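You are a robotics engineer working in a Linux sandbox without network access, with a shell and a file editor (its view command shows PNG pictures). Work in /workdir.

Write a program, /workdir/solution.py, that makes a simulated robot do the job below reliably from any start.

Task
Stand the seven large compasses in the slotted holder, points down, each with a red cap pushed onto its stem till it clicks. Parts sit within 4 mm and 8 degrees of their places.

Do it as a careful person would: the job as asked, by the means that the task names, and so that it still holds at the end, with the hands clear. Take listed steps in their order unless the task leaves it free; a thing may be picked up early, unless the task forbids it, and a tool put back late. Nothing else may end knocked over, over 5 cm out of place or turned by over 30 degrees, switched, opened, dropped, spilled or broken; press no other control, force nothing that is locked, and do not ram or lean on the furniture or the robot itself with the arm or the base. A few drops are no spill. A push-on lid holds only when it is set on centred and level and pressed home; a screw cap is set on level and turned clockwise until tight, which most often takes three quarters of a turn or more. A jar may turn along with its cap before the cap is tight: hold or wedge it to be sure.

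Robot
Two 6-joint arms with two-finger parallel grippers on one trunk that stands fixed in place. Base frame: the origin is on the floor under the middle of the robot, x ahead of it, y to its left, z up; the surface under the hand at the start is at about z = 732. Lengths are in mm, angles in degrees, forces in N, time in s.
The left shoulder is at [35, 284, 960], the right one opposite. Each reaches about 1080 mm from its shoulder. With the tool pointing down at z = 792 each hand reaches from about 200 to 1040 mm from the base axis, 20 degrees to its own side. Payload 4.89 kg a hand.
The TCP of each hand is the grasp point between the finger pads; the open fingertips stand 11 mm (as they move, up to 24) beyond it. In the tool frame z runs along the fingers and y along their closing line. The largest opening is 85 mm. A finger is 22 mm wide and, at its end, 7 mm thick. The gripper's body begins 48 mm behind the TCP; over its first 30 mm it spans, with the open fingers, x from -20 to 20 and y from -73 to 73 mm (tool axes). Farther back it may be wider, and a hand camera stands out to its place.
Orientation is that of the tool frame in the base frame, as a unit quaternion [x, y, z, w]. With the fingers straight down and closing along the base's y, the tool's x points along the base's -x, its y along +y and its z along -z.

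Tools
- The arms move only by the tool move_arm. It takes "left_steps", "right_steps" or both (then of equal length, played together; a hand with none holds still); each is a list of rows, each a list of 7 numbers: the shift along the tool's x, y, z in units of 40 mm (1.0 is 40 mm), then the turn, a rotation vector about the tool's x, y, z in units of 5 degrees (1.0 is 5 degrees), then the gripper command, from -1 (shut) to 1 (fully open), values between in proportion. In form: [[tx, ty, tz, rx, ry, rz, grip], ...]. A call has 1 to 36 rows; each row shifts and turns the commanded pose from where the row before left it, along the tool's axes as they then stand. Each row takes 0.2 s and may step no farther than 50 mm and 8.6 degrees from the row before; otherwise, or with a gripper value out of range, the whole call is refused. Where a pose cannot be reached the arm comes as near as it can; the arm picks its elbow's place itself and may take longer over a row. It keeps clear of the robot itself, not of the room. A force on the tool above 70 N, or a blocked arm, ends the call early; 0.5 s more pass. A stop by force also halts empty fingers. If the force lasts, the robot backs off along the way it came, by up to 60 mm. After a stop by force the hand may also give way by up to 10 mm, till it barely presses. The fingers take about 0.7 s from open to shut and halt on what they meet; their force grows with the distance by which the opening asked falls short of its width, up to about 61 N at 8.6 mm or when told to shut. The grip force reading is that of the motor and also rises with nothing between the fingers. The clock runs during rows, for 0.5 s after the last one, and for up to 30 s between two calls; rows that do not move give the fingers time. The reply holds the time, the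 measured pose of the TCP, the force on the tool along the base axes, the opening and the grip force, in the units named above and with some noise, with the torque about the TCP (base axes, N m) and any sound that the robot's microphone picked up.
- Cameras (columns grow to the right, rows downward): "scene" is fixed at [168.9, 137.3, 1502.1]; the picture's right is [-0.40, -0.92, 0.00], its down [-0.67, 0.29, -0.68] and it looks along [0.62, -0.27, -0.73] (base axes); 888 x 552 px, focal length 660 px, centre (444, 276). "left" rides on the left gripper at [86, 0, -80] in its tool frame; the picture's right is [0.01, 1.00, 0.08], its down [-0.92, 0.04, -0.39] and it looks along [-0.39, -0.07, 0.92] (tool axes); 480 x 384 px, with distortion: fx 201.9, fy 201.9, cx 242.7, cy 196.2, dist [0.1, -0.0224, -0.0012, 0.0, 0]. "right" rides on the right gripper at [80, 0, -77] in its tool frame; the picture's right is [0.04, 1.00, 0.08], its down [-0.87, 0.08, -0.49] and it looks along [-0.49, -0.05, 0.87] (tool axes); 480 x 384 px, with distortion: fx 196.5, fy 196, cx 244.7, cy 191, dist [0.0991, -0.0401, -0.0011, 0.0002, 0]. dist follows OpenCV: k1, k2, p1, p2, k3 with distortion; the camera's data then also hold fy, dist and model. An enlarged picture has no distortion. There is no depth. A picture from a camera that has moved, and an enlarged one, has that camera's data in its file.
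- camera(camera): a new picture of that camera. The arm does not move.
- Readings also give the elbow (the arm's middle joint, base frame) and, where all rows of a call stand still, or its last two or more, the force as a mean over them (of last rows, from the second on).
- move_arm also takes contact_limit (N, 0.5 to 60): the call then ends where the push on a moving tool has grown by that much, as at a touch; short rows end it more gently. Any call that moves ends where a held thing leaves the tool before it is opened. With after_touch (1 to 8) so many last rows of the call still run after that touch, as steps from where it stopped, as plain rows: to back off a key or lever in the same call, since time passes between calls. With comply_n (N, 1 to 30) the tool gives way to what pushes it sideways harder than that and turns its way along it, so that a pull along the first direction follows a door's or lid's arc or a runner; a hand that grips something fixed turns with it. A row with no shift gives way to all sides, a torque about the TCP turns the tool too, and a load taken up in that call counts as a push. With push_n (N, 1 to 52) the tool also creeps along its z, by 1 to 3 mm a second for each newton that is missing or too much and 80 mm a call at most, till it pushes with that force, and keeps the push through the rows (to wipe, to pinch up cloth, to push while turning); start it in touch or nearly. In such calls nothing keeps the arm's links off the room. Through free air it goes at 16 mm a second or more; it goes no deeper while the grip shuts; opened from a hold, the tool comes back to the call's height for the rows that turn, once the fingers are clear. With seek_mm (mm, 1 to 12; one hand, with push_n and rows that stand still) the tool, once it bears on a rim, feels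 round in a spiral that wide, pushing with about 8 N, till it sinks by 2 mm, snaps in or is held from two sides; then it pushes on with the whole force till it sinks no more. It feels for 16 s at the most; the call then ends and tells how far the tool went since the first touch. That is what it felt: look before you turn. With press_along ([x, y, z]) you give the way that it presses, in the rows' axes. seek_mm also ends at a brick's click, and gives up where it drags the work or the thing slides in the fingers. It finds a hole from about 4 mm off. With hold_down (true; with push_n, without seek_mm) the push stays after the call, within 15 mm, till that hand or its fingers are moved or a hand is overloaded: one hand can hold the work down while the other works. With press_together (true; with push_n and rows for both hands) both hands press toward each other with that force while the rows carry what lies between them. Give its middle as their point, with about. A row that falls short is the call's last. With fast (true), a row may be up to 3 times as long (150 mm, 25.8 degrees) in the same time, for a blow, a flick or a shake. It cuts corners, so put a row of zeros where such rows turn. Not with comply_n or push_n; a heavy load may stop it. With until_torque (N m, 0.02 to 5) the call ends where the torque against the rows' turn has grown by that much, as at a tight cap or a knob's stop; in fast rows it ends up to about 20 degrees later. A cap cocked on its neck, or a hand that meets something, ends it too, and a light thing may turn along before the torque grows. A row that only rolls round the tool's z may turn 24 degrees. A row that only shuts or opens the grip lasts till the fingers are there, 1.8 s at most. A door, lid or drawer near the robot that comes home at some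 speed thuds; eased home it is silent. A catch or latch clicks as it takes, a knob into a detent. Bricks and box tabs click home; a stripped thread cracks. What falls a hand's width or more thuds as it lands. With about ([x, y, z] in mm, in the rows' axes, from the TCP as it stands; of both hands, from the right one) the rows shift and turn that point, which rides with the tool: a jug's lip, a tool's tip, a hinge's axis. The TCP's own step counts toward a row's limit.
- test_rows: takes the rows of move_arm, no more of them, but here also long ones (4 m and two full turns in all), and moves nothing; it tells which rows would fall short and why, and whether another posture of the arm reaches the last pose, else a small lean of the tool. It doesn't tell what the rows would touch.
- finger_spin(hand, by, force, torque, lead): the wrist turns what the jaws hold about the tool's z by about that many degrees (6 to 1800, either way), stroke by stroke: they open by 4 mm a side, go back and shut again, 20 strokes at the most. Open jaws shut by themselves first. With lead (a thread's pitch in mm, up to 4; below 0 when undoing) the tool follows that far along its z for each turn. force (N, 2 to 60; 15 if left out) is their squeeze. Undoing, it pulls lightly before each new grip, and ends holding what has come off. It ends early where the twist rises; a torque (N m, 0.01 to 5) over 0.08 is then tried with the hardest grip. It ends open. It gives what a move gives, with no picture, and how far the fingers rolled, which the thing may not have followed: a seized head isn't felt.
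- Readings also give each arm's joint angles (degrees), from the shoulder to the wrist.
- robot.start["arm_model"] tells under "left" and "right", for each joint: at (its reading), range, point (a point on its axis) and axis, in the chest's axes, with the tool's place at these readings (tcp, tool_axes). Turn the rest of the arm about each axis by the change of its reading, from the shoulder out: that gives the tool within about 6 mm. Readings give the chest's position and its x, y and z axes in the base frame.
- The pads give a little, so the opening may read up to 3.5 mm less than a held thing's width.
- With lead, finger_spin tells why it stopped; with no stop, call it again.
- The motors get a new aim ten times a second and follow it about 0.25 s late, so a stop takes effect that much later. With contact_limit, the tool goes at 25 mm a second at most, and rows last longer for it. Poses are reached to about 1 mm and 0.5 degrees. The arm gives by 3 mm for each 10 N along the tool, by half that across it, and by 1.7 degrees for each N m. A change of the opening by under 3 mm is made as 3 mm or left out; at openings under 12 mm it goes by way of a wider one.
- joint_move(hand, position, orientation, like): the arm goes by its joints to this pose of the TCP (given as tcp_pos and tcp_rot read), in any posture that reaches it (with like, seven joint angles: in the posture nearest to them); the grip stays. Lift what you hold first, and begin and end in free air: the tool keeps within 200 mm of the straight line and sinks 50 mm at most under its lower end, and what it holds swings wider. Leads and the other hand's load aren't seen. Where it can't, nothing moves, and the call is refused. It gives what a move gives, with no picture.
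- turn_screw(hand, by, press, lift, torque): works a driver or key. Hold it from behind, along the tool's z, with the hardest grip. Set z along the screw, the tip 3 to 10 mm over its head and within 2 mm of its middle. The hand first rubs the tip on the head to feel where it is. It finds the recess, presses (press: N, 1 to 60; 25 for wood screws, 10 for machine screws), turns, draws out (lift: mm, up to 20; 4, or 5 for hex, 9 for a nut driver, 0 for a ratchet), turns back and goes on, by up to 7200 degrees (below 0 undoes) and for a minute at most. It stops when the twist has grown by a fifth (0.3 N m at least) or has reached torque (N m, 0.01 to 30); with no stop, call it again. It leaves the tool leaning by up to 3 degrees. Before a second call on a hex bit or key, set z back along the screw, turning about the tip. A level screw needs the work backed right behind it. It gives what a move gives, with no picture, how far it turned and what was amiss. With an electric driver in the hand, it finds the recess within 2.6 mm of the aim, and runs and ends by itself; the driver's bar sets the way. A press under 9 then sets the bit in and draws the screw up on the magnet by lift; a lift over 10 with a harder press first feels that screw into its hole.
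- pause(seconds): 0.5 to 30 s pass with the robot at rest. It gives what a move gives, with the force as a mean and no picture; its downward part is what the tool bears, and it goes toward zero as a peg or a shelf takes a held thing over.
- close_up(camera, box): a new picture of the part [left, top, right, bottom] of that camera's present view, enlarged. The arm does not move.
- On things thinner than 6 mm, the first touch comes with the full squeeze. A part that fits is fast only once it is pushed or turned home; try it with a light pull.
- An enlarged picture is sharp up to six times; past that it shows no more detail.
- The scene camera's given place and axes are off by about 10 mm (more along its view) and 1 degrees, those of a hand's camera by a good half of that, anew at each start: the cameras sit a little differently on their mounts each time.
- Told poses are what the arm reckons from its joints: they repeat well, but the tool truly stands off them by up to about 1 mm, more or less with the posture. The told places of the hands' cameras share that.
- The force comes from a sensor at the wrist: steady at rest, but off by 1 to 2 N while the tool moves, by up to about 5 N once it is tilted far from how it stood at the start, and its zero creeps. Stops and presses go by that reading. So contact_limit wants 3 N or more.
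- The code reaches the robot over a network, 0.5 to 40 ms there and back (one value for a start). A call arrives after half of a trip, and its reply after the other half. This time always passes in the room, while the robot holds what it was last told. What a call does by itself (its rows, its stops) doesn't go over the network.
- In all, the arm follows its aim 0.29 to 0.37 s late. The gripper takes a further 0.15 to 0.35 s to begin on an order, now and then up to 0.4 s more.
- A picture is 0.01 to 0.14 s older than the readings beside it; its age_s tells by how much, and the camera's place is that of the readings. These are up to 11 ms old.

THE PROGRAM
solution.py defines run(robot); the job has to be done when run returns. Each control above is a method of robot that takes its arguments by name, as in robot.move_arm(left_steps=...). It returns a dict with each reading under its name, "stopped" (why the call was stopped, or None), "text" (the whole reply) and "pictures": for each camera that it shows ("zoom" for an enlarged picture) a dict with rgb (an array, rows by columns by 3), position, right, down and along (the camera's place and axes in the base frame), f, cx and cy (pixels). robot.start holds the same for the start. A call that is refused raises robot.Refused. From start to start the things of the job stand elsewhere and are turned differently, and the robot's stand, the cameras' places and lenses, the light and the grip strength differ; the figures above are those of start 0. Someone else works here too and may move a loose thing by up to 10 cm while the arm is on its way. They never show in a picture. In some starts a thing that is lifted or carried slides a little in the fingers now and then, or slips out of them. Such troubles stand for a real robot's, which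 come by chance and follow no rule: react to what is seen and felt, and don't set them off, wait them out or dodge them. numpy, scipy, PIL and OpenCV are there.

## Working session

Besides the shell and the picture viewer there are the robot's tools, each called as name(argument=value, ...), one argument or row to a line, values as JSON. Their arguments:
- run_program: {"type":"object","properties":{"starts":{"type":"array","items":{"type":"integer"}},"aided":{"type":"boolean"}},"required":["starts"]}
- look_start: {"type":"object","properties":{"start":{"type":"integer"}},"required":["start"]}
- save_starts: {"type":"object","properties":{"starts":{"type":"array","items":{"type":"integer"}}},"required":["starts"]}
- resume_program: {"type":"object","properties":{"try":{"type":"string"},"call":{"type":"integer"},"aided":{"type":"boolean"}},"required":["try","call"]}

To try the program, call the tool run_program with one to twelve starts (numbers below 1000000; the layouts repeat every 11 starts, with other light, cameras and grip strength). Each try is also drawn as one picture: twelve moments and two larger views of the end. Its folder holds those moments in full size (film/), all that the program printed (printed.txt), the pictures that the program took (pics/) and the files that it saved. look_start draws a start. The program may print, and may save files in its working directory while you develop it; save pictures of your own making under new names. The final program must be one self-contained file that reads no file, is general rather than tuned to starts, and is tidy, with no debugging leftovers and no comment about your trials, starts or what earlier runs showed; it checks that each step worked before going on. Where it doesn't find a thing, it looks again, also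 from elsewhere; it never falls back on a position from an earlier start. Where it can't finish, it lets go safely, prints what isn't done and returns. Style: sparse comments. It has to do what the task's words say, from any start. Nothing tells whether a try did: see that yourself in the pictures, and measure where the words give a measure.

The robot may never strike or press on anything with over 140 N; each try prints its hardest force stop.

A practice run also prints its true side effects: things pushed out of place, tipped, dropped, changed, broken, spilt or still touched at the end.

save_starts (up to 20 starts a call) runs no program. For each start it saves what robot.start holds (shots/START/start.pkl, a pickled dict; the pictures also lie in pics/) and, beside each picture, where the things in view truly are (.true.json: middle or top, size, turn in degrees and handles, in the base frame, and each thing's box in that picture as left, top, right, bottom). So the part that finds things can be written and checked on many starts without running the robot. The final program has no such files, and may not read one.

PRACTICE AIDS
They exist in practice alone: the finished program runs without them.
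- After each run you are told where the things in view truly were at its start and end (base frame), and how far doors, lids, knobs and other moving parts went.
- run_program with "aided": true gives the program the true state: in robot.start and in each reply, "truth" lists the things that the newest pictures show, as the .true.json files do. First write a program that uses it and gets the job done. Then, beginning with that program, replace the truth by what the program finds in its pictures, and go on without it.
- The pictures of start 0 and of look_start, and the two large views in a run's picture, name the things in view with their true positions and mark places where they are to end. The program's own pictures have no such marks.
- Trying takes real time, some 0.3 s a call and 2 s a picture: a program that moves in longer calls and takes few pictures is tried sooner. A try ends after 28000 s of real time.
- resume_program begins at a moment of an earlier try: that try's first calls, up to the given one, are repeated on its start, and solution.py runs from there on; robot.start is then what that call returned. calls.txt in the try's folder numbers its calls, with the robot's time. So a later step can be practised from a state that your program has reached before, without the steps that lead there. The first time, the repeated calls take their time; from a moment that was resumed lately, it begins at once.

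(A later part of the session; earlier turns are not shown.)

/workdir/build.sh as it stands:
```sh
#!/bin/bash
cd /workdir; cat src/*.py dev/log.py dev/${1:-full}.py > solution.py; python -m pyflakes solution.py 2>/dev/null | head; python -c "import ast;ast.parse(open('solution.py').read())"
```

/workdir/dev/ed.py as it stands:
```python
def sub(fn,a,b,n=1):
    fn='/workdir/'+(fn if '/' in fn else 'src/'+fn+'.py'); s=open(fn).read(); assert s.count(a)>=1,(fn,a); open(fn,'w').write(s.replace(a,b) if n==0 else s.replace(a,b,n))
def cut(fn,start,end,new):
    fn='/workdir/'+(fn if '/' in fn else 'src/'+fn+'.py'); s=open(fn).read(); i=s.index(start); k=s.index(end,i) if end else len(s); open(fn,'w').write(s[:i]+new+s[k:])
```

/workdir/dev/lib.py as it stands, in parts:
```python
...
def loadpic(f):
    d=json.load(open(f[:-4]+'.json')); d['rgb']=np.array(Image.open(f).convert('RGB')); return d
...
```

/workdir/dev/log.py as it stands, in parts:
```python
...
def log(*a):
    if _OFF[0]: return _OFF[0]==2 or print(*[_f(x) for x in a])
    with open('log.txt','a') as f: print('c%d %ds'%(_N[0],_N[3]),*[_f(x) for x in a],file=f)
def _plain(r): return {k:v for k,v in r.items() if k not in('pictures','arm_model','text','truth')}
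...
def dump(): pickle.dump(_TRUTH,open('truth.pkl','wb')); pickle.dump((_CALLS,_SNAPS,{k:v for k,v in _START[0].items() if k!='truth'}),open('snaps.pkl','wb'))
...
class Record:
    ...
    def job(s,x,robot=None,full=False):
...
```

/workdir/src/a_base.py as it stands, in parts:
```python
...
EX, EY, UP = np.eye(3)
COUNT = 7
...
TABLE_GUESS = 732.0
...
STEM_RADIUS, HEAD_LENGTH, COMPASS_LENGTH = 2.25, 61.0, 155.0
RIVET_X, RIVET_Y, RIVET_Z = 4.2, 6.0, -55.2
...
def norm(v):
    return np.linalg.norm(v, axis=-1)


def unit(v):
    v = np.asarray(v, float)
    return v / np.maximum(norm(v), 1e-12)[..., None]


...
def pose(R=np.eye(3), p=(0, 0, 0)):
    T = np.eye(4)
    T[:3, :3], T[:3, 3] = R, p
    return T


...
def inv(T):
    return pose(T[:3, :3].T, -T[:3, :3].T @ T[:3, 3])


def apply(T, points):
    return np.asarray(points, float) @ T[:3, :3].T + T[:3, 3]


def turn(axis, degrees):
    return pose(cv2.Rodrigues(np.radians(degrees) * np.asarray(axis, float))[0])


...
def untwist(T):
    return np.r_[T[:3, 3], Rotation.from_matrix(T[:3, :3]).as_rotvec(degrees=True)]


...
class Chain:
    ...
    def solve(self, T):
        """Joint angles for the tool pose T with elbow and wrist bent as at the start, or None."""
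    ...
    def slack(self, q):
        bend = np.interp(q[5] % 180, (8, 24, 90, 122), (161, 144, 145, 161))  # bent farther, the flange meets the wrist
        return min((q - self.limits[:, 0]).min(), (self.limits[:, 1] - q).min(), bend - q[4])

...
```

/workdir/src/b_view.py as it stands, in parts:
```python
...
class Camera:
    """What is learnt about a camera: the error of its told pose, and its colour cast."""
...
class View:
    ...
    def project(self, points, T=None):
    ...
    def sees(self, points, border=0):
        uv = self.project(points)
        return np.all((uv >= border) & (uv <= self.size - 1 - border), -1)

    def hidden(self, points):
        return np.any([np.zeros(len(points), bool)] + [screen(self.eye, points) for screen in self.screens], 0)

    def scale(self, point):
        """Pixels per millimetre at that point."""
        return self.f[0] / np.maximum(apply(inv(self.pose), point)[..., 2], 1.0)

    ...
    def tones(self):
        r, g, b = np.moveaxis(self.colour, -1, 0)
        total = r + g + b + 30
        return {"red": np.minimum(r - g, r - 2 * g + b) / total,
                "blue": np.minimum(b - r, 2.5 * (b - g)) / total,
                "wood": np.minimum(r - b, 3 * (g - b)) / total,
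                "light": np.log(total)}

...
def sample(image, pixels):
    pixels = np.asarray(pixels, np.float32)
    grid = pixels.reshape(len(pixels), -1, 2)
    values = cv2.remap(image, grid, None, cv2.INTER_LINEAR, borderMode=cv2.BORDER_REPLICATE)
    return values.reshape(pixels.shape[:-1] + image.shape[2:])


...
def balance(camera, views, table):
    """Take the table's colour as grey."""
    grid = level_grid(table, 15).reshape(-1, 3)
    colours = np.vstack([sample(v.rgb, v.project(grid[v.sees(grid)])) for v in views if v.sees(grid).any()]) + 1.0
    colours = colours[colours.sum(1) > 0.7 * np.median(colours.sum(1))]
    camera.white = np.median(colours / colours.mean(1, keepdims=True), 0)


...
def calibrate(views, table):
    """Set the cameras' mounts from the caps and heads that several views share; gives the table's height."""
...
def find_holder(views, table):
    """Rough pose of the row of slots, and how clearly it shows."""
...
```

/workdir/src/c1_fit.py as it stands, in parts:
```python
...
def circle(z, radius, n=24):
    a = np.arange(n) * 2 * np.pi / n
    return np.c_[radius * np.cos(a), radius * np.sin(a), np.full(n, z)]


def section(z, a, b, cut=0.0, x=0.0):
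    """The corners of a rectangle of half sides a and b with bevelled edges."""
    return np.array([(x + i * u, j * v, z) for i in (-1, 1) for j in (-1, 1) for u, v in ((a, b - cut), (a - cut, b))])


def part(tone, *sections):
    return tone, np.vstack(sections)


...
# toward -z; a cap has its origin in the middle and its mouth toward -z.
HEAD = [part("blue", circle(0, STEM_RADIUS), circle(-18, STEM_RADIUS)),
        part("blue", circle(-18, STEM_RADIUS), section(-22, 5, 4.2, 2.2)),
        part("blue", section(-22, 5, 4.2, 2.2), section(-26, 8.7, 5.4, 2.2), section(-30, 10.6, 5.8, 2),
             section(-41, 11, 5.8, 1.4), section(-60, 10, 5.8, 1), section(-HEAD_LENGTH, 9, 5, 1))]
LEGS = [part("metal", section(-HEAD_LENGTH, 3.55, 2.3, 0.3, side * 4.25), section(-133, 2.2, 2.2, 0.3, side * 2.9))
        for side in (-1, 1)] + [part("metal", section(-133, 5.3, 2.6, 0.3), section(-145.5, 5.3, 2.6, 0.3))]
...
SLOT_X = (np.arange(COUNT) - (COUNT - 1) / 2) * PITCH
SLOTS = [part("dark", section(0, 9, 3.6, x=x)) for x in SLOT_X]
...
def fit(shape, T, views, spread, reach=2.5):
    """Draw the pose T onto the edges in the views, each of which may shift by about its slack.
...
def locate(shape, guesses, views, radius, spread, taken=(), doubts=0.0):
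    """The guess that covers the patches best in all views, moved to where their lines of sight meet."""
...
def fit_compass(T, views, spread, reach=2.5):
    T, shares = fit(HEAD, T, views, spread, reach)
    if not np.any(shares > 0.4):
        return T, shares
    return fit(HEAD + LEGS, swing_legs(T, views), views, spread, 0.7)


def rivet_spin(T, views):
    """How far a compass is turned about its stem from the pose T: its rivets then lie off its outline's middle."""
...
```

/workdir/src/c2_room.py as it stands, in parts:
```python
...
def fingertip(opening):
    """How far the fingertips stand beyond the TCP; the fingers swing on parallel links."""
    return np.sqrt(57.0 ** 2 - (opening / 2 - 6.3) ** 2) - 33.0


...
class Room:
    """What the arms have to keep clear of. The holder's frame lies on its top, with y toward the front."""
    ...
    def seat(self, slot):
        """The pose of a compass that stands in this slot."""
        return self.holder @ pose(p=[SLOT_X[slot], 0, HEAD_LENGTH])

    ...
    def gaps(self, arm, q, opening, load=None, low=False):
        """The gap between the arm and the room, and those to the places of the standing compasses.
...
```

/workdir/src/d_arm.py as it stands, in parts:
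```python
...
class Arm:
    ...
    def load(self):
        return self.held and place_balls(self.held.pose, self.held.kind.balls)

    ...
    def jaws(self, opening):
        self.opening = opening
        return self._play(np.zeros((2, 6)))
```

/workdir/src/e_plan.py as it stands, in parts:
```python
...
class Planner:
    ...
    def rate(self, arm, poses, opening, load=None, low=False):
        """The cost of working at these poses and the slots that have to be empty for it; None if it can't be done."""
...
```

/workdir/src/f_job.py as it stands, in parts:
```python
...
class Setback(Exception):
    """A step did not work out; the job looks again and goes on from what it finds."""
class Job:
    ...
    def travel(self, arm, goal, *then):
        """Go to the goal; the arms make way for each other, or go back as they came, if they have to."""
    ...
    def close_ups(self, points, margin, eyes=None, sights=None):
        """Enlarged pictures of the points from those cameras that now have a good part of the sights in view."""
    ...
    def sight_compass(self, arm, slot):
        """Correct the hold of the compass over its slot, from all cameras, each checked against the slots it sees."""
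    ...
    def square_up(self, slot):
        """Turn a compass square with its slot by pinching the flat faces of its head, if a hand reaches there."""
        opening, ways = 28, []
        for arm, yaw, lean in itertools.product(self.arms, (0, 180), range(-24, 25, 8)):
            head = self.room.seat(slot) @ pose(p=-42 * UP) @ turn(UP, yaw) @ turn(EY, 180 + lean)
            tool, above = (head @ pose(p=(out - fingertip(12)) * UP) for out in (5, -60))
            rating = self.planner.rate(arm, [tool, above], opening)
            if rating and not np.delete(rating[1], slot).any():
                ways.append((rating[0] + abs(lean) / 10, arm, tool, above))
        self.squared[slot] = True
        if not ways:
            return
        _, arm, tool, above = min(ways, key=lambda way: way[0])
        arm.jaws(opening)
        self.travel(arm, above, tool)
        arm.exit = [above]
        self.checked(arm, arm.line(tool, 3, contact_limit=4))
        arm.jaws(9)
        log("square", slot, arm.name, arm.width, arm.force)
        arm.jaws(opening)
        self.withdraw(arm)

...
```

View /tmp/m2.png

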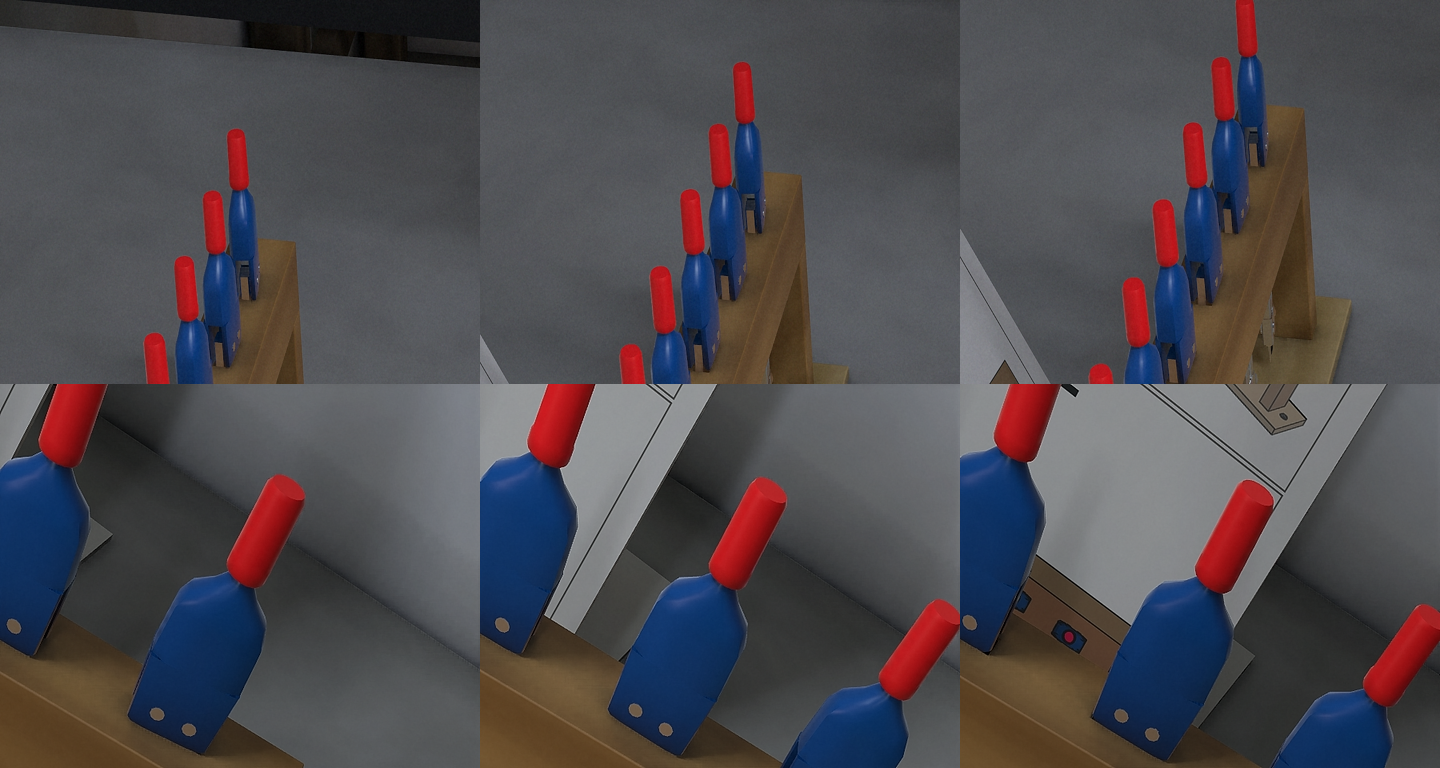

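```bash
cd /workdir; cat dev/lib.py | head -20; cat dev/spin.py; cat > dev/bare.py <<'E'
# rebuilds cameras and holder from the pictures of a try that kept no log
exec(open('/workdir/dev/lib.py').read())
_OFF[0]=2
class Bare:
    class Refused(Exception): pass
    def __init__(s,run):
        run='/workdir/runs/'+run
        L=[l.split() for l in open(run+'/calls.txt')]
        s.kind={int(l[0]):l[-1] for l in L if l and l[0].isdigit()}
        calls=[n for n,k in s.kind.items() if k in('camera','close_up')]
        fs=sorted([f for f in glob.glob(run+'/pics/*.png') if '/000_' not in f],key=lambda f:int(os.path.basename(f).split('_')[0]))
        s.files=dict(zip(calls,fs)); s.cams={k:Camera(k) for k in('scene','left','right')}
        wide=[n for n in calls if s.kind[n]=='camera'][:11]
        views=[View(s.cams[k],loadpic(s.files[n])) for n,k in zip(wide,['right']*5+['left']*5+['scene'])]
        for c in s.cams.values(): balance(c,[v for v in views if v.camera is c],TABLE_GUESS)
        table,tracks=calibrate(views,TABLE_GUESS); _,H=find_holder(views,table)
        front=np.mean([t[0][2] for _,t in tracks],0)-H[:3,3]; H=H@turn(UP,180*(front@H[:3,1]<0))
        vs=[s.view(n) for n in [n for n in calls if s.kind[n]=='close_up'][:4]]
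        for reach in (5,2): H,sh=fit(SLOTS,H,vs,[5,5,5,.01,.01,2],reach)
        s.room=Room(); s.room.holder=H; s.shares=sh
    def view(s,n):
        p=loadpic(s.files[n]); return View(s.cams[p.get('of') or p.get('camera') or p.get('name')],p)
E
python - <<'E'
import json
print(json.load(open('/workdir/runs/037_start32/pics/1012_zoom.json')))
E
```

```text
import glob,json,os,sys,time,pickle
from PIL import Image
for f in sorted(glob.glob('/workdir/src/*.py')): exec(compile(open(f).read(),f,'exec'))
np.set_printoptions(precision=2,suppress=True,linewidth=170)
def loadpic(f):
    d=json.load(open(f[:-4]+'.json')); d['rgb']=np.array(Image.open(f).convert('RGB')); return d
exec(open("/workdir/dev/log.py").read()); _OFF[0]=True
def montage(ims,cols,out='/tmp/m.png'):
    w=max(i.shape[1] for i in ims);h=max(i.shape[0] for i in ims)
    M=np.zeros((h*((len(ims)+cols-1)//cols),w*cols,3),np.uint8)
    for k,i in enumerate(ims): M[(k//cols)*h:(k//cols)*h+i.shape[0],(k%cols)*w:(k%cols)*w+i.shape[1]]=i
    Image.fromarray(M).save(out)
def ortho(v,o,a,b,ra,rb,s,g=5,gain=1):
    A,B=np.meshgrid(np.arange(ra[0],ra[1],1/s),np.arange(rb[0],rb[1],1/s))
    im=np.clip(sample(v.rgb,v.project(o+A[...,None]*a+B[...,None]*b))*float(gain),0,255).astype(np.uint8)
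    for x in range(int(np.ceil(ra[0]/g))*g,int(ra[1]),g):
        for y in range(int(np.ceil(rb[0]/g))*g,int(rb[1]),g):
            cv2.drawMarker(im,(int(round((x-ra[0])*s)),int(round((y-rb[0])*s))),(255,0,255) if y else (255,255,0),cv2.MARKER_CROSS,4)
        if x%(2*g)==0: cv2.putText(im,str(x),(int((x-ra[0])*s)-8,10),0,0.35,(255,255,0))
    return im
import re,glob,sys,numpy as np
rows=[]
for d in sorted(sum([glob.glob(f'/workdir/runs/{r}_*') for r in sys.argv[1:]],[])):
    L=open(d+'/log.txt').read().split('\n'); out=[]; sp=None
    for l in L:
        if ' take compass' in l: st=re.search(r'\[(-?\d+) (-?\d+) (\w+)\]',l); sp=None; comp=True
        elif ' take cap' in l: comp=False; sp=None
        elif ' bring ' in l and comp: sp=[]; downs=0
        elif ' held ' in l and sp is not None: sp.append(float(re.findall(r'\[([^\]]*)\]',l)[-1].split()[5])/2); cams=re.findall(r'\[([^\]]*)\]',l)[0].replace(' ','')
        elif '  down ' in l and sp is not None: downs+=1
        elif ' inspect ' in l and sp:
            t=float(l.split()[-1]); rows.append((sp[0],sum(sp),t,downs,int(st[2]),'s' in cams)); out.append('%s%.0f,%.0f:%.0f%s'%('s'*('s' in cams),sp[0],sum(sp),t,'!'*(downs-1))); sp=None
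        elif 'SETBACK' in l: sp=None
    print(d[-11:],*out)
r=np.array(rows)
for name,m in (('all',r[:,0]<99),('scene',r[:,5]==1),('noscene',r[:,5]==0)):
  x=r[m]; print(name,len(x),'true rms',np.sqrt(np.mean(x[:,2]**2)).round(2),'without correction',np.sqrt(np.mean((x[:,2]+x[:,1])**2)).round(2),'first only',np.sqrt(np.mean((x[:,2]+x[:,1]-x[:,0])**2)).round(2),'max w/o',np.abs(x[:,2]+x[:,1]).max(), 'retries',(x[:,3]>1).sum())
{'position': [577.3, -11.2, 1025.2], 'right': [-0.8623, -0.2262, 0.453], 'down': [-0.4449, 0.7655, -0.4648], 'along': [-0.2417, -0.6024, -0.7608], 'f': 1188.4, 'cx': 281.2, 'cy': 792.0, 'age_s': 0.026}
```

```bash
cd /workdir; python - <<'E'
exec(open('/workdir/dev/ed.py').read())
cut('dev/bare.py','    def view(s,n):',None,'''    def view(s,n,cam='right'):
        p=loadpic(s.files[n]); return View(s.cams['scene' if p['rgb'].shape[1]>500 else cam],p)
''')
E
cat > /tmp/v.py <<'E'
exec(open('/workdir/dev/bare.py').read())
b=Bare('037_start32'); H=b.room.holder; print(H[:3,3],np.degrees(np.arctan2(H[1,0],H[0,0])),b.shares)
def spin_dbg(T,view):
    step = 0.1
    z, x = np.mgrid[-45:46, -85:86] * step
    discs = np.float32(np.clip(2.4 - np.hypot(abs(x) - RIVET_X, z), 0, 1))[15:-15, 20:-20]
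    way=unit(apply(inv(T), view.eye) - RIVET_Z * UP); y=np.sign(way[1])*RIVET_Y
    centred, sh = fit(HEAD[2:], T, [copy.copy(view)], [2, 0.01, 2, 0.01, 1, 0.01], 1)
    grid = apply(centred, np.stack([x, np.full(x.shape, y), z + RIVET_Z], -1))
    match = cv2.matchTemplate(-sample(view.tones["blue"], view.project(grid)), discs, cv2.TM_CCOEFF_NORMED)
    corners = grid[::45, ::85].reshape(-1, 3)
    return match.max(),-np.degrees((match.max(0).argmax() - 20) * step / y),view.sees(corners).all(),view.project(corners).max(0)
for slot,ns in enumerate([(951,952),(954,955),(957,958),(960,961),(963,964),(966,967)]):
    views=[b.view(n) for n in ns]; seat=b.room.seat(slot)
    head, scores = locate(HEAD[2:], [seat], views, 6, [4, 4, 4])
    head, shares = fit(HEAD[2:], head, views, [3, 3, 3, 3, 3, 0.5])
    print(slot,scores,shares,untwist(inv(seat)@head),rivet_spin(head,views),spin_dbg(head,views[1]))
E
python /tmp/v.py
```

```text
[ 709.21 -261.94  839.32] 0.45475910029815697 [1. 1. 1. 1.]
0 [0.66 0.93] [0.34 0.8 ] [ 1.5  -0.92 -1.15 -0.58  2.42  0.07] 1.909859317102744 (np.float32(0.9492298), np.float64(1.909859317102744), np.True_, array([211.26, 368.48]))
1 [0.74 0.93] [0.49 0.98] [-0.48  1.12 -0.39 -0.82  0.08  0.16] -0.954929658551372 (np.float32(0.97136706), np.float64(-0.954929658551372), np.True_, array([209.53, 368.18]))
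2 [0.73 0.92] [0.47 0.96] [-1.99  0.43 -0.21 -1.47 -0.02  0.67] -0.0 (np.float32(0.97585887), np.float64(-0.0), np.True_, array([215.84, 373.14]))
3 [0.72 0.93] [0.45 0.98] [ 0.43  0.68 -0.02 -1.63 -0.1  -0.  ] -0.0 (np.float32(0.9747398), np.float64(-0.0), np.True_, array([210.98, 364.91]))
4 [0.75 0.92] [0.46 0.95] [-0.51  0.68 -0.17 -1.49 -0.27 -0.  ] -0.0 (np.float32(0.9728417), np.float64(-0.0), np.True_, array([148.72, 324.31]))
5 [0.74 0.92] [0.52 0.97] [-0.55  0.59 -0.5  -1.33 -0.31  0.05] -0.0 (np.float32(0.97344244), np.float64(-0.0), np.True_, array([ 94.93, 258.09]))
```

```bash
cd /workdir; cat dev/spinset.py; ls /tmp/*.pkl dev/*.pkl 2>/dev/null; for d in runs/0{26,27,28,29,30,31,32,33,34}_*; do [ -f $d/snaps.pkl ] && grep -H ' inspect ' $d/log.txt; done | awk '{t=$NF; if (t!="None" && (t>4.5||t<-4.5) && t<15 && t>-15) print}' | grep -E '\[0\.[6-9]| 0\.[6-9]' | awk '{split($1,a,"/"); k=a[2]" "$4; c[k]=c[k]" "$NF} END{for(k in c) print k,c[k]}' | sort | cut -c1-110 | head -50
```

```text
exec(open('/workdir/dev/lib.py').read())
_OFF[0]=2
rows=[]; _RIV=[]
for run in sys.argv[2:]:
    R=Record(run); TR=pickle.load(open(f'runs/{run}/truth.pkl','rb'))
    for x in R.snaps:
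        if x['name']=='sight_compass':
            j,(arm,slot)=R.job(x); got=[]
            def fh(arm,views,refine,w): got.append(views); raise Setback()
            j.find_held=fh
            try: j.sight_compass(arm,slot)
            except Setback: pass
            views=got[0]; G=arm.pose@arm.held.pose
            T,sc=locate(HEAD,[G],views,6,[3]*3); F=T; own=arm.eye
            for _ in range(2): F,shares=fit_compass(F,views,[3,3,3,5,5,0.1]); F=F@turn(UP,rivet_spin(F,views[-1:]))
        elif x['name']=='inspect':
            j,a=R.job(x); own=None
            try: views=j.close_ups(apply(j.room.seat(a[0]), np.outer([-55, -35, -10, 10], UP)), 12)
            except LookupError: continue
            G=j.room.seat(a[0])
            if not views: continue
            T,sc=locate(HEAD[2:],[G],views,6,[4]*3); F,shares=fit(HEAD[2:],T,views,[3,3,3,3,3,0.5])
        else: continue
        L=[t for v in views for t in TR.get(v.n,[]) if t['name'].startswith('large') and norm(t['centre']-apply(G,-77*UP))<25]
        if not L: continue
        yaw=lambda T:(np.degrees(np.arctan2(T[1,0],T[0,0]))-L[0]['yaw']+90)%180-90
        if own: rows.append((run,x['n'],'s','o',yaw(F),0,np.sort(shares[~np.isnan(shares)])[-2:][0],0,0,[0],0))
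        else:
          for v in views:
            w=unit(apply(inv(F),v.eye)-RIVET_Z*UP)
            if abs(w[1])>.5: rows.append((run,x['n'],'i',v.camera.name[0],yaw(F),rivet_spin(F,[v]),0,0,0,w,0))
pickle.dump(rows,open(sys.argv[1],'wb'))
/tmp/sp0.pkl
/tmp/sp1.pkl
dev/cal0.pkl
030_start13 0  5.77 5.77 5.77
030_start15 0  4.65 4.65 4.65 4.65 4.65 4.65 4.65 4.65 4.65
030_start15 2  4.65 4.65 4.65
030_start15 3  4.65 4.65 4.65
030_start20 4  4.79
030_start21 0  6.58 6.58
031_start15 3  4.70 4.70
031_start15 6  4.70
031_start17 4  -4.53
031_start22 5  -12.03
031_start22 6  7.97
031_start27 2  -6.78
032_start22 0  -5.04 -5.04
032_start24 4  -6.23 -6.23
032_start25 5  -8.53
032_start29 2  7.49
032_start31 3  -5.26 -5.26
033_start1001 5  -7.17
033_start30 0  -4.93
033_start30 2  6.07
033_start30 6  -5.93
033_start777779 2  -6.10
034_start300006 5  -9.45
```

```bash
cd /workdir; cat > dev/spinset2.py <<'E'
exec(open('/workdir/dev/lib.py').read())
_OFF[0]=2
rows=[]; rng=np.random.default_rng(0)
def lite(v,T):
    w=dict(rgb=v.rgb,pose=v.pose,f=v.f,centre=v.centre,white=v.camera.white,name=v.camera.name)
    g=np.array(list(itertools.product(range(-14,15,2),[0],range(-64,10,2))),float); w['hid']=(apply(T,g),v.hidden(apply(T,g)))
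    return w
for run in sys.argv[2:]:
    try: R=Record(run); TR=pickle.load(open(f'runs/{run}/truth.pkl','rb'))
    except Exception as e: print(run,e); continue
    if not TR: continue
    for x in R.snaps:
      try:
        if x['name']=='sight_compass' and run>='033':
            j,(arm,slot)=R.job(x); got=[]
            def fh(arm,views,refine,w): got.append(views); raise Setback()
            j.find_held=fh
            try: j.sight_compass(arm,slot)
            except Setback: pass
            views=got[0]; G=arm.pose@arm.held.pose
            T,sc=locate(HEAD,[G],views,6,[3]*3)
            F,shares=fit_compass(T,views,[3,3,3,5,5,0.1]); use=views[-1:]
            if use[0].camera is not arm.eye: continue
        elif x['name']=='inspect':
            H=x['holder']; G=H@pose(p=[SLOT_X[x['args'][0][1]],0,HEAD_LENGTH])
            L=[t for n in range(x['n']+1,x['n']+4) for t in TR.get(n,[]) if t['name'].startswith('large') and norm(t['centre']-apply(G,-77*UP))<10]
            if not L: continue
            if abs((L[0]['yaw']-np.degrees(np.arctan2(H[1,0],H[0,0]))+90)%180-90)<3.5 and rng.random()>0.2: continue
            j,a=R.job(x)
            views=j.close_ups(apply(G, np.outer([-55, -35, -10, 10], UP)), 12)
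            if not views: continue
            T,sc=locate(HEAD[2:],[G],views,6,[4]*3); F,shares=fit(HEAD[2:],T,views,[3,3,3,3,3,0.5]); use=views
        else: continue
        L=[t for v in views for t in TR.get(v.n,[]) if t['name'].startswith('large') and norm(t['centre']-apply(G,-77*UP))<25]
        if not L: continue
        for v in use:
            w=unit(apply(inv(F),v.eye)-RIVET_Z*UP)
            if abs(w[1])>.5: rows.append(dict(run=run,n=x['n'],what=x['name'][0],G=G,F=F,yaw=L[0]['yaw'],view=lite(v,F),way=w))
      except (LookupError,AttributeError) as e: pass
pickle.dump(rows,open(sys.argv[1],'wb')); print(len(rows))
E
A=$(ls runs | grep -E '^03[0-2]_'); B=$(ls runs | grep -E '^03[34]_'); export OMP_NUM_THREADS=1 OPENBLAS_NUM_THREADS=1; (timeout 560 python dev/spinset2.py /tmp/sq0.pkl $A & timeout 560 python dev/spinset2.py /tmp/sq1.pkl $B; wait) 2>&1 | tail
```

```text
030_start17 [Errno 2] No such file or directory: '/workdir/runs/030_start17/snaps.pkl'
247
255
```

```bash
cd /workdir; cat > dev/spineval.py <<'E'
exec(open('/workdir/dev/lib.py').read())
rows=pickle.load(open('/tmp/sq0.pkl','rb'))+pickle.load(open('/tmp/sq1.pkl','rb'))
def mk(w):
    c=Camera(w['name']); c.white=w['white']; P=w['pose']
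    v=View(c,dict(rgb=w['rgb'],right=P[:3,0],down=P[:3,1],along=P[:3,2],position=P[:3,3],f=w['f'][0],fy=w['f'][1],cx=w['centre'][0]+.5,cy=w['centre'][1]+.5))
    g,h=w['hid']; v.screens=[lambda eye,p: h[cdist(v.project(p),v.project(g)).argmin(1)]]; return v
SH=[part("blue", section(-22, 5, 4.2, 2.2), section(-26, 8.7, 5.4, 2.2), section(-30, 10.6, 5.8, 2),section(-41, 11, 5.8, 1.4), section(-44, 10.85, 5.8, 1.3))]
def spin(T,view,shape,tilt):
    step = 0.1
    z, x = np.mgrid[-45:46, -85:86] * step
    discs = np.float32(np.clip(2.4 - np.hypot(abs(x) - RIVET_X, z), 0, 1))[15:-15, 20:-20]
    way=unit(apply(inv(T), view.eye) - RIVET_Z * UP); y=np.sign(way[1])*RIVET_Y
    centred, sh = fit(shape, T, [copy.copy(view)], [2, 0.01, 2, 0.01, tilt, 0.01], 1)
    grid = apply(centred, np.stack([x, np.full(x.shape, y), z + RIVET_Z], -1))
    corners = grid[::45, ::85].reshape(-1, 3)
    if not view.sees(corners).all() or view.hidden(corners).any(): return np.nan
    match = cv2.matchTemplate(-sample(view.tones["blue"], view.project(grid)), discs, cv2.TM_CCOEFF_NORMED)
    return -np.degrees((match.max(0).argmax() - 20) * step / y) if match.max()>.7 else np.nan
out=[]
for r in rows:
    v=mk(r['view']); F,G=r['F'],r['G']
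    need=(r['yaw']-np.degrees(np.arctan2(F[1,0],F[0,0]))+90)%180-90
    piv=pose(p=-35*UP); ty=untwist(inv(G)@F)[4]
    L=F@piv@turn(EY,-ty)@inv(piv) if r['what']=='i' else F
    out.append((r['what']=='i',abs(r['way'][0]/r['way'][1]),need,ty,spin(F,v,HEAD[2:],1),spin(L,v,HEAD[2:],.01),spin(L,v,SH,.01),spin(F,v,SH,.01),v.scale(F[:3,3])))
o=np.array(out,float); pickle.dump(o,open('/tmp/so.pkl','wb'))
for name,m in (('inspect front',(o[:,0]==1)&(o[:,1]<.15)),('inspect oblique',(o[:,0]==1)&(o[:,1]>=.15)&(o[:,1]<.6)),('inspect very oblique',(o[:,0]==1)&(o[:,1]>=.6)),('hand',o[:,0]==0)):
    for big in (0,1):
        x=o[m&((abs(o[:,2])>3.5)==big)]; e=x[:,4:8]-x[:,2:3]
        print(name,'big' if big else 'small',np.sum(~np.isnan(e),0),'rms',np.sqrt(np.nanmean(e**2,0)),'max',np.nanmax(abs(e),0))
x=o[(o[:,0]==1)&(o[:,1]<.15)&(abs(o[:,2])>3.5)]; print(x[np.argsort(x[:,2])][:,1:].round(1))
E
python dev/spineval.py 2>&1 | tail -50
```

```text
inspect front small [ 9  9 10 10] rms [1.79 1.01 0.72 1.13] max [3.92 2.77 1.81 2.41]
inspect front big [9 8 8 9] rms [4.07 2.92 1.29 3.7 ] max [5.8  4.84 2.4  5.8 ]
inspect oblique small [6 6 6 6] rms [1.89 1.51 1.47 1.86] max [3.43 2.8  2.6  3.43]
inspect oblique big [9 9 9 9] rms [3.04 1.98 1.57 3.04] max [6.55 5.6  2.8  5.74]
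inspect very oblique small [13 14 13 13] rms [3.55 2.6  2.39 2.76] max [6.45 4.54 4.09 4.09]
inspect very oblique big [1 1 1 1] rms [3.21 3.21 1.3  2.26] max [3.21 3.21 1.3  2.26]
hand small [143 143 143 143] rms [0.91 0.84 0.83 0.83] max [2.43 2.43 2.1  2.1 ]
hand big [29 29 29 29] rms [2.64 1.85 1.54 1.54] max [5.53 4.57 3.62 3.62]
[[ 0.1 -6.8 -1.7 -1.  -1.9 -6.7 -1.   4.4]
 [ 0.1 -6.6 -1.8 -1.9 -3.8 -7.6 -1.9  4.4]
 [ 0.1 -4.9 -1.  -1.9 -2.9 -4.8 -1.9  4.4]
 [ 0.  -4.3 -0.3 -1.9 -1.9 -1.9 -1.   4.4]
 [ 0.1 -3.6 -0.9  1.9  nan  nan  1.   4.1]
 [ 0.  -3.5  0.   nan  nan  nan  nan  4.7]
 [ 0.1  3.7  0.9 -1.  -1.   2.9 -0.   4.2]
 [ 0.   3.7  0.3  nan  nan  nan  nan  4.6]
 [ 0.   3.8  0.3  nan  nan  nan  nan  4.3]
 [ 0.1  4.2  1.   nan  nan  nan  nan  4.8]
 [ 0.   4.3  0.3  nan  nan  nan  nan  4.5]
 [ 0.1  4.6  0.9  1.9  2.9  5.7  2.9  4.2]
 [ 0.1  4.9  0.2  2.9  3.8  3.8  3.8  4.2]
 [ 0.1  5.8  1.2  1.9  4.8  7.6  2.9  4.1]]
```

```bash
cd /workdir; sed -i "s/g,h=w\['hid'\];/g,h=w['hid']; k=np.tile(np.arange(-64,10,2)>-60,15); g,h=g[k],h[k];/" dev/spineval.py; python dev/spineval.py 2>&1 | head -8; python - <<'E'
import pickle,numpy as np
o=pickle.load(open('/tmp/so.pkl','rb'))
for name,m in (('front',(o[:,0]==1)&(o[:,1]<.15)),('obl',(o[:,0]==1)&(o[:,1]>=.15)&(o[:,1]<.6)),('very',(o[:,0]==1)&(o[:,1]>=.6)),('hand',o[:,0]==0)):
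    x=o[m&~np.isnan(o[:,4:8]).any(1)]
    print(name,len(x),[np.polyfit(x[:,2],x[:,k],1).round(2).tolist() for k in (4,6)])
E
```

```text
inspect front small [80 80 80 80] rms [1.24 0.92 0.89 1.16] max [3.92 2.77 2.59 2.49]
inspect front big [14 14 14 14] rms [3.63 2.87 1.61 3.47] max [5.8  4.84 2.63 5.8 ]
inspect oblique small [103 103 103 103] rms [2.13 1.46 1.41 2.1 ] max [5.48 4.6  4.6  4.95]
inspect oblique big [44 44 44 44] rms [2.64 1.61 1.43 2.5 ] max [6.11 5.6  3.04 5.74]
inspect very oblique small [79 79 79 79] rms [3.83 3.25 2.87 3.06] max [11.09  9.26  5.62  9.18]
inspect very oblique big [5 5 5 5] rms [5.8  4.57 4.2  5.48] max [11.53  7.64  6.69  7.86]
hand small [143 143 143 143] rms [0.91 0.84 0.83 0.83] max [2.43 2.43 2.1  2.1 ]
hand big [29 29 29 29] rms [2.64 1.85 1.54 1.54] max [5.53 4.57 3.62 3.62]
front 94 [[0.23, 0.04], [0.85, 0.34]]
obl 147 [[0.66, 0.59], [1.06, 0.46]]
very 84 [[0.72, 0.5], [0.84, 0.36]]
hand 172 [[0.72, 0.44], [0.94, 0.45]]
```

```bash
cd /workdir; python - <<'E'
exec(open('/workdir/dev/ed.py').read())
sub('c1_fit','''HEAD = [part("blue", circle(0, STEM_RADIUS), circle(-18, STEM_RADIUS)),
        part("blue", circle(-18, STEM_RADIUS), section(-22, 5, 4.2, 2.2)),
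        part("blue", section(-22, 5, 4.2, 2.2), section(-26, 8.7, 5.4, 2.2), section(-30, 10.6, 5.8, 2),
             section(-41, 11, 5.8, 1.4), section(-60, 10, 5.8, 1), section(-HEAD_LENGTH, 9, 5, 1))]
''','''SHOULDERS = part("blue", section(-22, 5, 4.2, 2.2), section(-26, 8.7, 5.4, 2.2), section(-30, 10.6, 5.8, 2),
                 section(-41, 11, 5.8, 1.4), section(-44, 10.85, 5.8, 1.3))
HEAD = [part("blue", circle(0, STEM_RADIUS), circle(-18, STEM_RADIUS)),
        part("blue", circle(-18, STEM_RADIUS), section(-22, 5, 4.2, 2.2)),
        part(*SHOULDERS, section(-60, 10, 5.8, 1), section(-HEAD_LENGTH, 9, 5, 1))]
''')
sub('c1_fit','fit(HEAD[2:], T, [copy.copy(view)], [2, 0.01, 2, 0.01, 1, 0.01], 1)','fit([SHOULDERS], T, [copy.copy(view)], [2, 0.01, 2, 0.01, 0.01, 0.01], 1)')
sub('f_job','''        head, shares = fit(HEAD[2:], head, views, [3, 3, 3, 3, 3, 0.5])
        self.room.filled[slot] = np.any((scores > 0.55) & (shares > 0.45))
        head = head @ turn(UP, rivet_spin(head, views))
        self.askew[slot] = self.room.filled[slot] and abs(untwist(inv(seat) @ head)[5]) > (7 if self.squared[slot] else 4)
        log("  inspect", slot, [v.camera.name[0] for v in views], scores, shares, untwist(inv(seat) @ head), "true"''','''        level, _ = fit(HEAD[2:], head, views, [3, 3, 3, 3, 0.01, 0.01])
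        spin = rivet_spin(level, views)
        head, shares = fit(HEAD[2:], level @ turn(UP, spin), views, [3, 3, 3, 3, 3, 0.01])
        self.room.filled[slot] = np.any((scores > 0.55) & (shares > 0.45))
        off = norm(untwist(inv(seat) @ head)[3:] * [0.6, 0.6, 1])
        self.askew[slot] = self.room.filled[slot] and off > (7 if self.squared[slot] else 4.2)
        log("  inspect", slot, [v.camera.name[0] for v in views], scores, shares, untwist(inv(seat) @ head), "true"''')
E
cat dev/plantest.py | head -20; cat > /tmp/v.py <<'E'
exec(open('/workdir/dev/lib.py').read())
_OFF[0]=2
seen=set()
for run in sorted(os.listdir('runs'),reverse=True):
    if not '030'<=run[:3]<='034' or not os.path.exists(f'runs/{run}/snaps.pkl'): continue
    R=Record(run)
    if not R.snaps: continue
    x=R.snaps[-1]; key=tuple((x['holder'][:2,3]/12).round())
    if key in seen: continue
    seen.add(key); j,_=R.job(x); j.room.filled[:]=True; j.room.litter=18; res=[]
    for a in j.arms: a.held=None
    for slot in range(7):
        try: j.square_up(slot); res.append('-')
        except AttributeError: res.append('y')
    print(run,int(run.split('start')[1])%11,x['holder'][:2,3].round(),''.join(res))
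E
python /tmp/v.py
```

```text
exec(open('/workdir/dev/lib.py').read())
def setup(k):
    rec=Record(('021' if k in(0,1,2,4) else '023')+f'_start{k}'); return rec.job(rec.at(0,'fit_one'),full=True)[0]
if __name__=='__main__':
  for k in map(int,sys.argv[1:]):
    j=setup(k); out=[f'== {k}']; t0=time.time(); _OFF[0]=2
    for t in j.loose(CAPS): t.pose=j.settle(CAPS,t.pose,t.views)[0]
    def take(t,g,lift=0):
        j.things=[x for x in j.things if x is not t]; j.tried.append((t.middle,g.tool)); out.append("PASS"*(lift>0)); g.arm.held=Held(t.kind,inv(g.tool)@t.pose,g.tool); out.append('| %d:%s%s %.1f'%(t.middle[0],g.arm.name[0],str(g.style).replace(', None','').replace(' ',''),g.cost))
        g.arm.readings.update({g.arm.name+'_tcp_pos':g.tool[:3,3],g.arm.name+'_grip_width':t.kind.width}); return True
    def stand(arm,slot):
        out.append('s%d %.1f'%(slot,j.planner.seatings(arm,arm.held.kind,arm.held.pose,slot)[0][0]))
        (j.room.filled if arm.held.kind is COMPASSES else j.capped)[slot]=True; arm.held=None
    def put_down(arm):
        t1=time.time(); T=next(j.wary.layings(arm,bare_spots(j.overview,j.room,j.things),j.wanting(arm.held.kind)),None)
        if T is None: raise Setback('no laying')
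        t=Thing(arm.held.kind,T@arm.held.pose); yaw=np.degrees(np.arctan2(*t.pose[1::-1,2])); t.pose=lying(t.kind,flat(t.middle)+(j.room.table+(6 if t.kind is COMPASSES else 4.5))*UP,yaw)
        out.append('LAY %d,%d,%d (%ds)'%(*t.ends[0,:2],yaw,time.time()-t1)); j.things.append(t); arm.held=None
    j.take,j.stand,j.cap_on,j.put_down,j.find_mouth=take,stand,stand,put_down,lambda c:True
    j.travel=Arm.jaws=lambda *a:0
034_start777779 2 [ 755. -191.] yyyyyyy
034_start60004 10 [ 708. -263.] yyyyyyy
034_start4012 8 [954. -34.] y------
034_start36 3 [ 740. -329.] yyyyyyy
034_start300006 3 [ 742. -429.] yyyyyyy
034_start29 7 [ 785. -356.] yyyyyyy
034_start20002 4 [ 734. -293.] yyyyyyy
034_start123458 5 [ 739. -349.] yyyyyyy
033_start5006 1 [900.  -8.] yyyyyyy
033_start30 8 [954. -34.] y------
033_start1001 0 [ 730. -281.] yyyyyyy
031_start17 6 [ 713. -280.] yyyyyyy
```

```bash
cd /workdir; python - <<'E'
exec(open('/workdir/dev/ed.py').read())
sub('f_job','''        for arm, yaw, lean in itertools.product(self.arms, (0, 180), range(-24, 25, 8)):
            head = self.room.seat(slot) @ pose(p=-42 * UP) @ turn(UP, yaw) @ turn(EY, 180 + lean)
''','''        for arm, yaw, lean, roll in itertools.product(self.arms, (0, 180), range(-24, 25, 8), (0, 4, 8)):
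            head = self.room.seat(slot) @ pose(p=-42 * UP) @ turn(EX, -roll) @ turn(UP, yaw) @ turn(EY, 180 + lean)
''')
sub('f_job','ways.append((rating[0] + abs(lean) / 10, arm, tool, above))','ways.append((rating[0] + abs(lean) / 10 + roll / 4, arm, tool, above))')
E
python /tmp/v.py; cat > /tmp/w.py <<'E'
exec(open('/workdir/dev/bare.py').read())
b=Bare('037_start32')
for slot,ns in enumerate([(951,952),(954,955),(957,958),(960,961),(963,964),(966,967)]):
    views=[b.view(n) for n in ns]; seat=b.room.seat(slot)
    head, scores = locate(HEAD[2:], [seat], views, 6, [4, 4, 4])
    level, _ = fit(HEAD[2:], head, views, [3, 3, 3, 3, 0.01, 0.01])
    spin = rivet_spin(level, views)
    head, shares = fit(HEAD[2:], level @ turn(UP, spin), views, [3, 3, 3, 3, 3, 0.01])
    print(slot,scores,shares,untwist(inv(seat)@head))
E
python /tmp/w.py; grep -H -B3 -A4 'square' runs/03[1-4]_*/log.txt | grep -e square | cut -c1-120; grep ' inspect 5' runs/034_start300006/log.txt | cut -c1-140
```

```text
034_start777779 2 [ 755. -191.] yyyyyyy
034_start60004 10 [ 708. -263.] yyyyyyy
034_start4012 8 [954. -34.] yyy---y
034_start36 3 [ 740. -329.] yyyyyyy
034_start300006 3 [ 742. -429.] yyyyyyy
034_start29 7 [ 785. -356.] yyyyyyy
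034_start20002 4 [ 734. -293.] yyyyyyy
034_start123458 5 [ 739. -349.] yyyyyyy
033_start5006 1 [900.  -8.] yyyyyyy
033_start30 8 [954. -34.] yyy---y
033_start1001 0 [ 730. -281.] yyyyyyy
031_start17 6 [ 713. -280.] yyyyyyy
0 [0.66 0.93] [0.53 0.94] [-0.    0.71 -0.98 -1.33  0.35 11.46]
1 [0.74 0.93] [0.51 0.97] [-0.39  1.43 -0.22 -0.99  0.13 -0.  ]
2 [0.73 0.92] [0.45 0.96] [-1.93  0.76 -0.02 -1.6  -0.04  0.96]
3 [0.72 0.93] [0.47 0.98] [ 0.62  1.37  0.25 -2.04 -0.09  0.  ]
4 [0.75 0.92] [0.44 0.94] [-0.32  1.3   0.06 -1.83 -0.2  -0.95]
5 [0.74 0.92] [0.43 0.97] [-0.34  1.17 -0.24 -1.63 -0.17 -0.95]
runs/031_start15/log.txt:c690 1164s square 4 right 11.60 [-0.50 -0.30 1.60]
runs/032_start24/log.txt:c710 1217s square 4 right 11.50 [0.90 -0.40 -0.90]
runs/032_start30/log.txt:c671 1064s SETBACK a compass can't be reached to turn it square [run square_up]
runs/032_start30/log.txt:c702 1104s square 0 right 11.60 [0.80 0.40 0.80]
runs/032_start30/log.txt:c704 1109s SETBACK a compass can't be reached to turn it square [run square_up]
runs/032_start30/log.txt:c731 1140s SETBACK a compass can't be reached to turn it square [run square_up]
runs/032_start30/log.txt:c762 1180s square 0 right 11.60 [1.40 0.50 1.10]
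runs/032_start30/log.txt:c764 1185s SETBACK a compass can't be reached to turn it square [run square_up]
runs/032_start30/log.txt:c791 1216s SETBACK a compass can't be reached to turn it square [run square_up]
runs/034_start777779/log.txt:c669 1193s square 0 right 11.50 [0.90 -0.70 -1.20]
c137 208s   inspect 5 [s r] [0.00 0.01] [0.00 0.03] [-1.74 0.05 0.07 0.03 0.81 0.00] true -9.45
c373 679s   inspect 5 [s r l] [0.86 0.94 0.68] [0.79 0.92 0.62] [-1.07 -1.58 -0.01 0.61 -0.10 -0.13] true -0.45
c681 1299s   inspect 5 [s r l] [0.88 0.94 0.69] [0.87 0.91 0.48] [-0.68 -0.84 0.35 0.32 0.26 -2.06] true -0.45
c756 1434s   inspect 5 [s r] [0.89 0.95] [0.77 0.98] [-0.05 2.36 1.54 -1.01 0.11 -0.28] true -0.45
```

```bash
cd /workdir; cat > /tmp/w.py <<'E'
exec(open('/workdir/dev/lib.py').read())
_OFF[0]=2
R=Record('034_start4012'); j,_=R.job(R.snaps[-1]); j.room.filled[:]=True; j.room.litter=18
for slot in range(7):
  out=[]
  for roll in (0,4,8,12,16):
    best=(-99,)
    for arm,yaw,lean in itertools.product(j.arms,(0,180),range(-24,25,8)):
        head = j.room.seat(slot) @ pose(p=-42 * UP) @ turn(EX, -roll) @ turn(UP, yaw) @ turn(EY, 180 + lean)
        P=[head @ pose(p=(o - fingertip(12)) * UP) for o in (5,-60)]
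        qs=[arm.chain.solve(T) for T in P]
        if any(q is None for q in qs): continue
        g=[j.room.gaps(arm,q,round(28+1.5*roll)) for q in qs]
        v=(min(x[0] for x in g),min(np.delete(x[1],slot).min() for x in g),min(arm.chain.slack(q) for q in qs))
        best=max(best,(round(min(v)),*[round(x) for x in v],arm.name[0],lean))
    out.append(best)
  print(slot,out)
E
python /tmp/w.py
```

```text
0 [(6, 12, 25, 6, 'r', 24), (12, 12, 26, 14, 'r', 16), (13, 13, 24, 19, 'r', 8), (14, 14, 18, 23, 'r', 0), (14, 14, 18, 30, 'r', 0)]
1 [(-99,), (6, 12, 6, 7, 'r', 16), (11, 13, 11, 12, 'r', 8), (14, 14, 18, 16, 'r', 0), (14, 14, 18, 24, 'r', 0)]
2 [(-99,), (4, 11, 4, 8, 'r', 24), (6, 12, 6, 11, 'r', 16), (11, 13, 11, 14, 'r', 8), (14, 14, 18, 15, 'r', 0)]
3 [(-99,), (-99,), (3, 11, 3, 8, 'r', 24), (5, 12, 5, 11, 'r', 16), (12, 13, 12, 12, 'r', 8)]
4 [(-99,), (-99,), (-99,), (2, 11, 2, 9, 'l', 24), (6, 13, 6, 13, 'l', 16)]
5 [(-99,), (-99,), (3, 11, 3, 8, 'l', 24), (5, 13, 11, 5, 'l', 8), (12, 13, 12, 16, 'l', 8)]
6 [(-99,), (1, 11, 27, 1, 'l', 24), (11, 11, 28, 14, 'l', 24), (13, 13, 24, 14, 'l', 8), (14, 14, 18, 18, 'l', 0)]
```

```bash
cd /workdir; python - <<'E'
exec(open('/workdir/dev/ed.py').read())
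cut('f_job','        opening, ways = 28, []','        arm.jaws(opening)\n        self.travel(arm, above, tool)','''        ways = []
        for arm, yaw, lean, roll in itertools.product(self.arms, (0, 180), range(-24, 25, 8), range(0, 17, 4)):
            head = self.room.seat(slot) @ pose(p=-42 * UP) @ turn(EX, -roll) @ turn(UP, yaw) @ turn(EY, 180 + lean)
            tool, above = (head @ pose(p=(out - fingertip(12)) * UP) for out in (5, -60))
            opening = round(28 + 1.5 * roll)
            rating = self.planner.rate(arm, [tool, above], opening)
            if rating and not np.delete(rating[1], slot).any() and self.room.gaps(
                    arm, arm.chain.solve(tool), 12)[1][np.arange(COUNT) != slot].min() > -2:
                ways.append((rating[0] + abs(lean) / 10 + roll / 3, arm, opening, tool, above))
        self.squared[slot] = True
        if not ways:
            return
        _, arm, opening, tool, above = min(ways, key=lambda way: way[0])
''')
sub('f_job',''' and self.room.gaps(
                    arm, arm.chain.solve(tool), 12)[1][np.arange(COUNT) != slot].min() > -2:''',':')
sub('f_job','log("square", slot, arm.name, arm.width, arm.force)','log("square", slot, arm.name, opening, tool[:3, 2], arm.width, arm.force)')
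E
cat > dev/exp12.py <<'E'
def run(robot):
    name='034_start4012' if robot.start['time_s']<TSPLIT else '034_start60004'
    rec=Record(name); now=_plain(robot.start)
    job,_=rec.job(rec.snaps[-1],Spy(robot)); job.arms[0].readings.update(now); job.room.litter=18
    seat=job.room.seat
    try:
        for slot,a in zip(range(7),(9,-9,6,-6,9,-9,4)):
            job.room.seat=lambda s:seat(s)@turn(UP,a)
            job.square_up(slot)
        job.room.seat=seat; job.squared[:]=False
        job.overview=[1]; job.run()
    except Exception: log(traceback.format_exc())
    log('real',time.time()-_N[2])
E
tail -qn1 runs/034_start4012/calls.txt runs/034_start60004/calls.txt
```

```text
525 904.6 s move_arm
652 1193.0 s move_arm
```

```bash
cd /workdir; sed -i 's/TSPLIT/1000/' dev/exp12.py; ./build.sh exp12; python /tmp/v.py | awk '{print $NF}' | tr '\n' ' '
```

```text
yyyyyyy yyyyyyy yyyyyyy yyyyyyy yyyyyyy yyyyyyy yyyyyyy yyyyyyy yyyyyyy yyyyyyy yyyyyyy yyyyyyy 
```

resume_program(
  try="034_start4012",
  call=525,
  aided=true,
)

```text
start 4012: the program ran to its end; ended at 1041 s after 48 calls; force stops 0; side effects: none; picture: runs/038_start4012/film.png
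truly, at the start (base frame, mm): large compass middle [773.0, 225.0, 742.0], turned -96.0 degrees; large compass middle [743.0, 173.0, 742.0], turned 89.0 degrees; large compass middle [724.0, 141.0, 742.0], turned -97.0 degrees; large compass middle [737.0, 102.0, 742.0], turned -102.0 degrees; large compass middle [748.0, 47.0, 742.0], turned 87.0 degrees; large compass middle [726.0, -4.0, 742.0], turned -106.0 degrees; large compass middle [734.0, -52.0, 742.0], turned -99.0 degrees; red cap middle [903.0, -244.0, 726.0], turned -117.0 degrees; red cap middle [813.0, -245.0, 731.0], turned -143.0 degrees; red cap middle [869.0, -127.0, 726.0], turned -73.0 degrees; red cap middle [654.0, -293.0, 726.0], turned -102.0 degrees; red cap middle [701.0, -346.0, 726.0], turned 45.0 degrees; red cap middle [718.0, -87.0, 726.0], turned 172.0 degrees; red cap middle [795.0, -132.0, 731.0], turned 172.0 degrees; pencil leg middle [696.0, 140.0, 742.0], turned to -0.0 degrees (shut 0.0, open 60.0); pencil leg middle [717.0, 178.0, 742.0], turned to 0.0 degrees (shut 0.0, open 60.0)
truly, at the end (base frame, mm): large compass middle [951.0, -79.0, 812.0], turned -91.0 degrees; large compass middle [951.0, -124.0, 812.0], turned 80.0 degrees; large compass middle [956.0, 55.0, 812.0], turned -93.0 degrees; large compass middle [953.0, -34.0, 812.0], turned -93.0 degrees; large compass middle [954.0, 10.0, 812.0], turned 89.0 degrees; large compass middle [949.0, -169.0, 812.0], turned -84.0 degrees; large compass middle [958.0, 101.0, 812.0], turned -90.0 degrees; red cap middle [953.0, -34.0, 882.0], turned -160.0 degrees; red cap middle [951.0, -124.0, 883.0], turned -131.0 degrees; red cap middle [958.0, 101.0, 882.0], turned -178.0 degrees; red cap middle [954.0,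 10.0, 882.0], turned -136.0 degrees; red cap middle [951.0, -79.0, 882.0], turned -157.0 degrees; red cap middle [956.0, 55.0, 882.0], turned -161.0 degrees; red cap middle [949.0, -169.0, 882.0], turned -116.0 degrees; pencil leg middle [950.0, -173.0, 785.0], turned to 0.0 degrees (shut 0.0, open 60.0); pencil leg middle [951.0, -120.0, 785.0], turned to -0.0 degrees (shut 0.0, open 60.0)
truly, parts that move: pencil leg turns from 0 (shut) to 60 (open) degrees: -0 at the start, -0 to -0 on the way, -0 at the end; pencil leg turns from 0 (shut) to 60 (open) degrees: 0 at the start, 0 to 0 on the way, 0 at the end; pencil leg turns from 0 (shut) to 60 (open) degrees: 0 at the start, 0 to 0 on the way, 0 at the end; pencil leg turns from 0 (shut) to 60 (open) degrees: 0 at the start, 0 to 0.1 on the way, 0.1 at the end; pencil leg turns from 0 (shut) to 60 (open) degrees: 0 at the start, 0 to 0 on the way, -0 at the end; pencil leg turns from 0 (shut) to 60 (open) degrees: 0 at the start, 0 to 0 on the way, 0 at the end; pencil leg turns from 0 (shut) to 60 (open) degrees: 0 at the start, 0 to 0 on the way, 0 at the end; pencil leg turns from 0 (shut) to 60 (open) degrees: 0 at the start, 0 to 0 on the way, -0 at the end
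```

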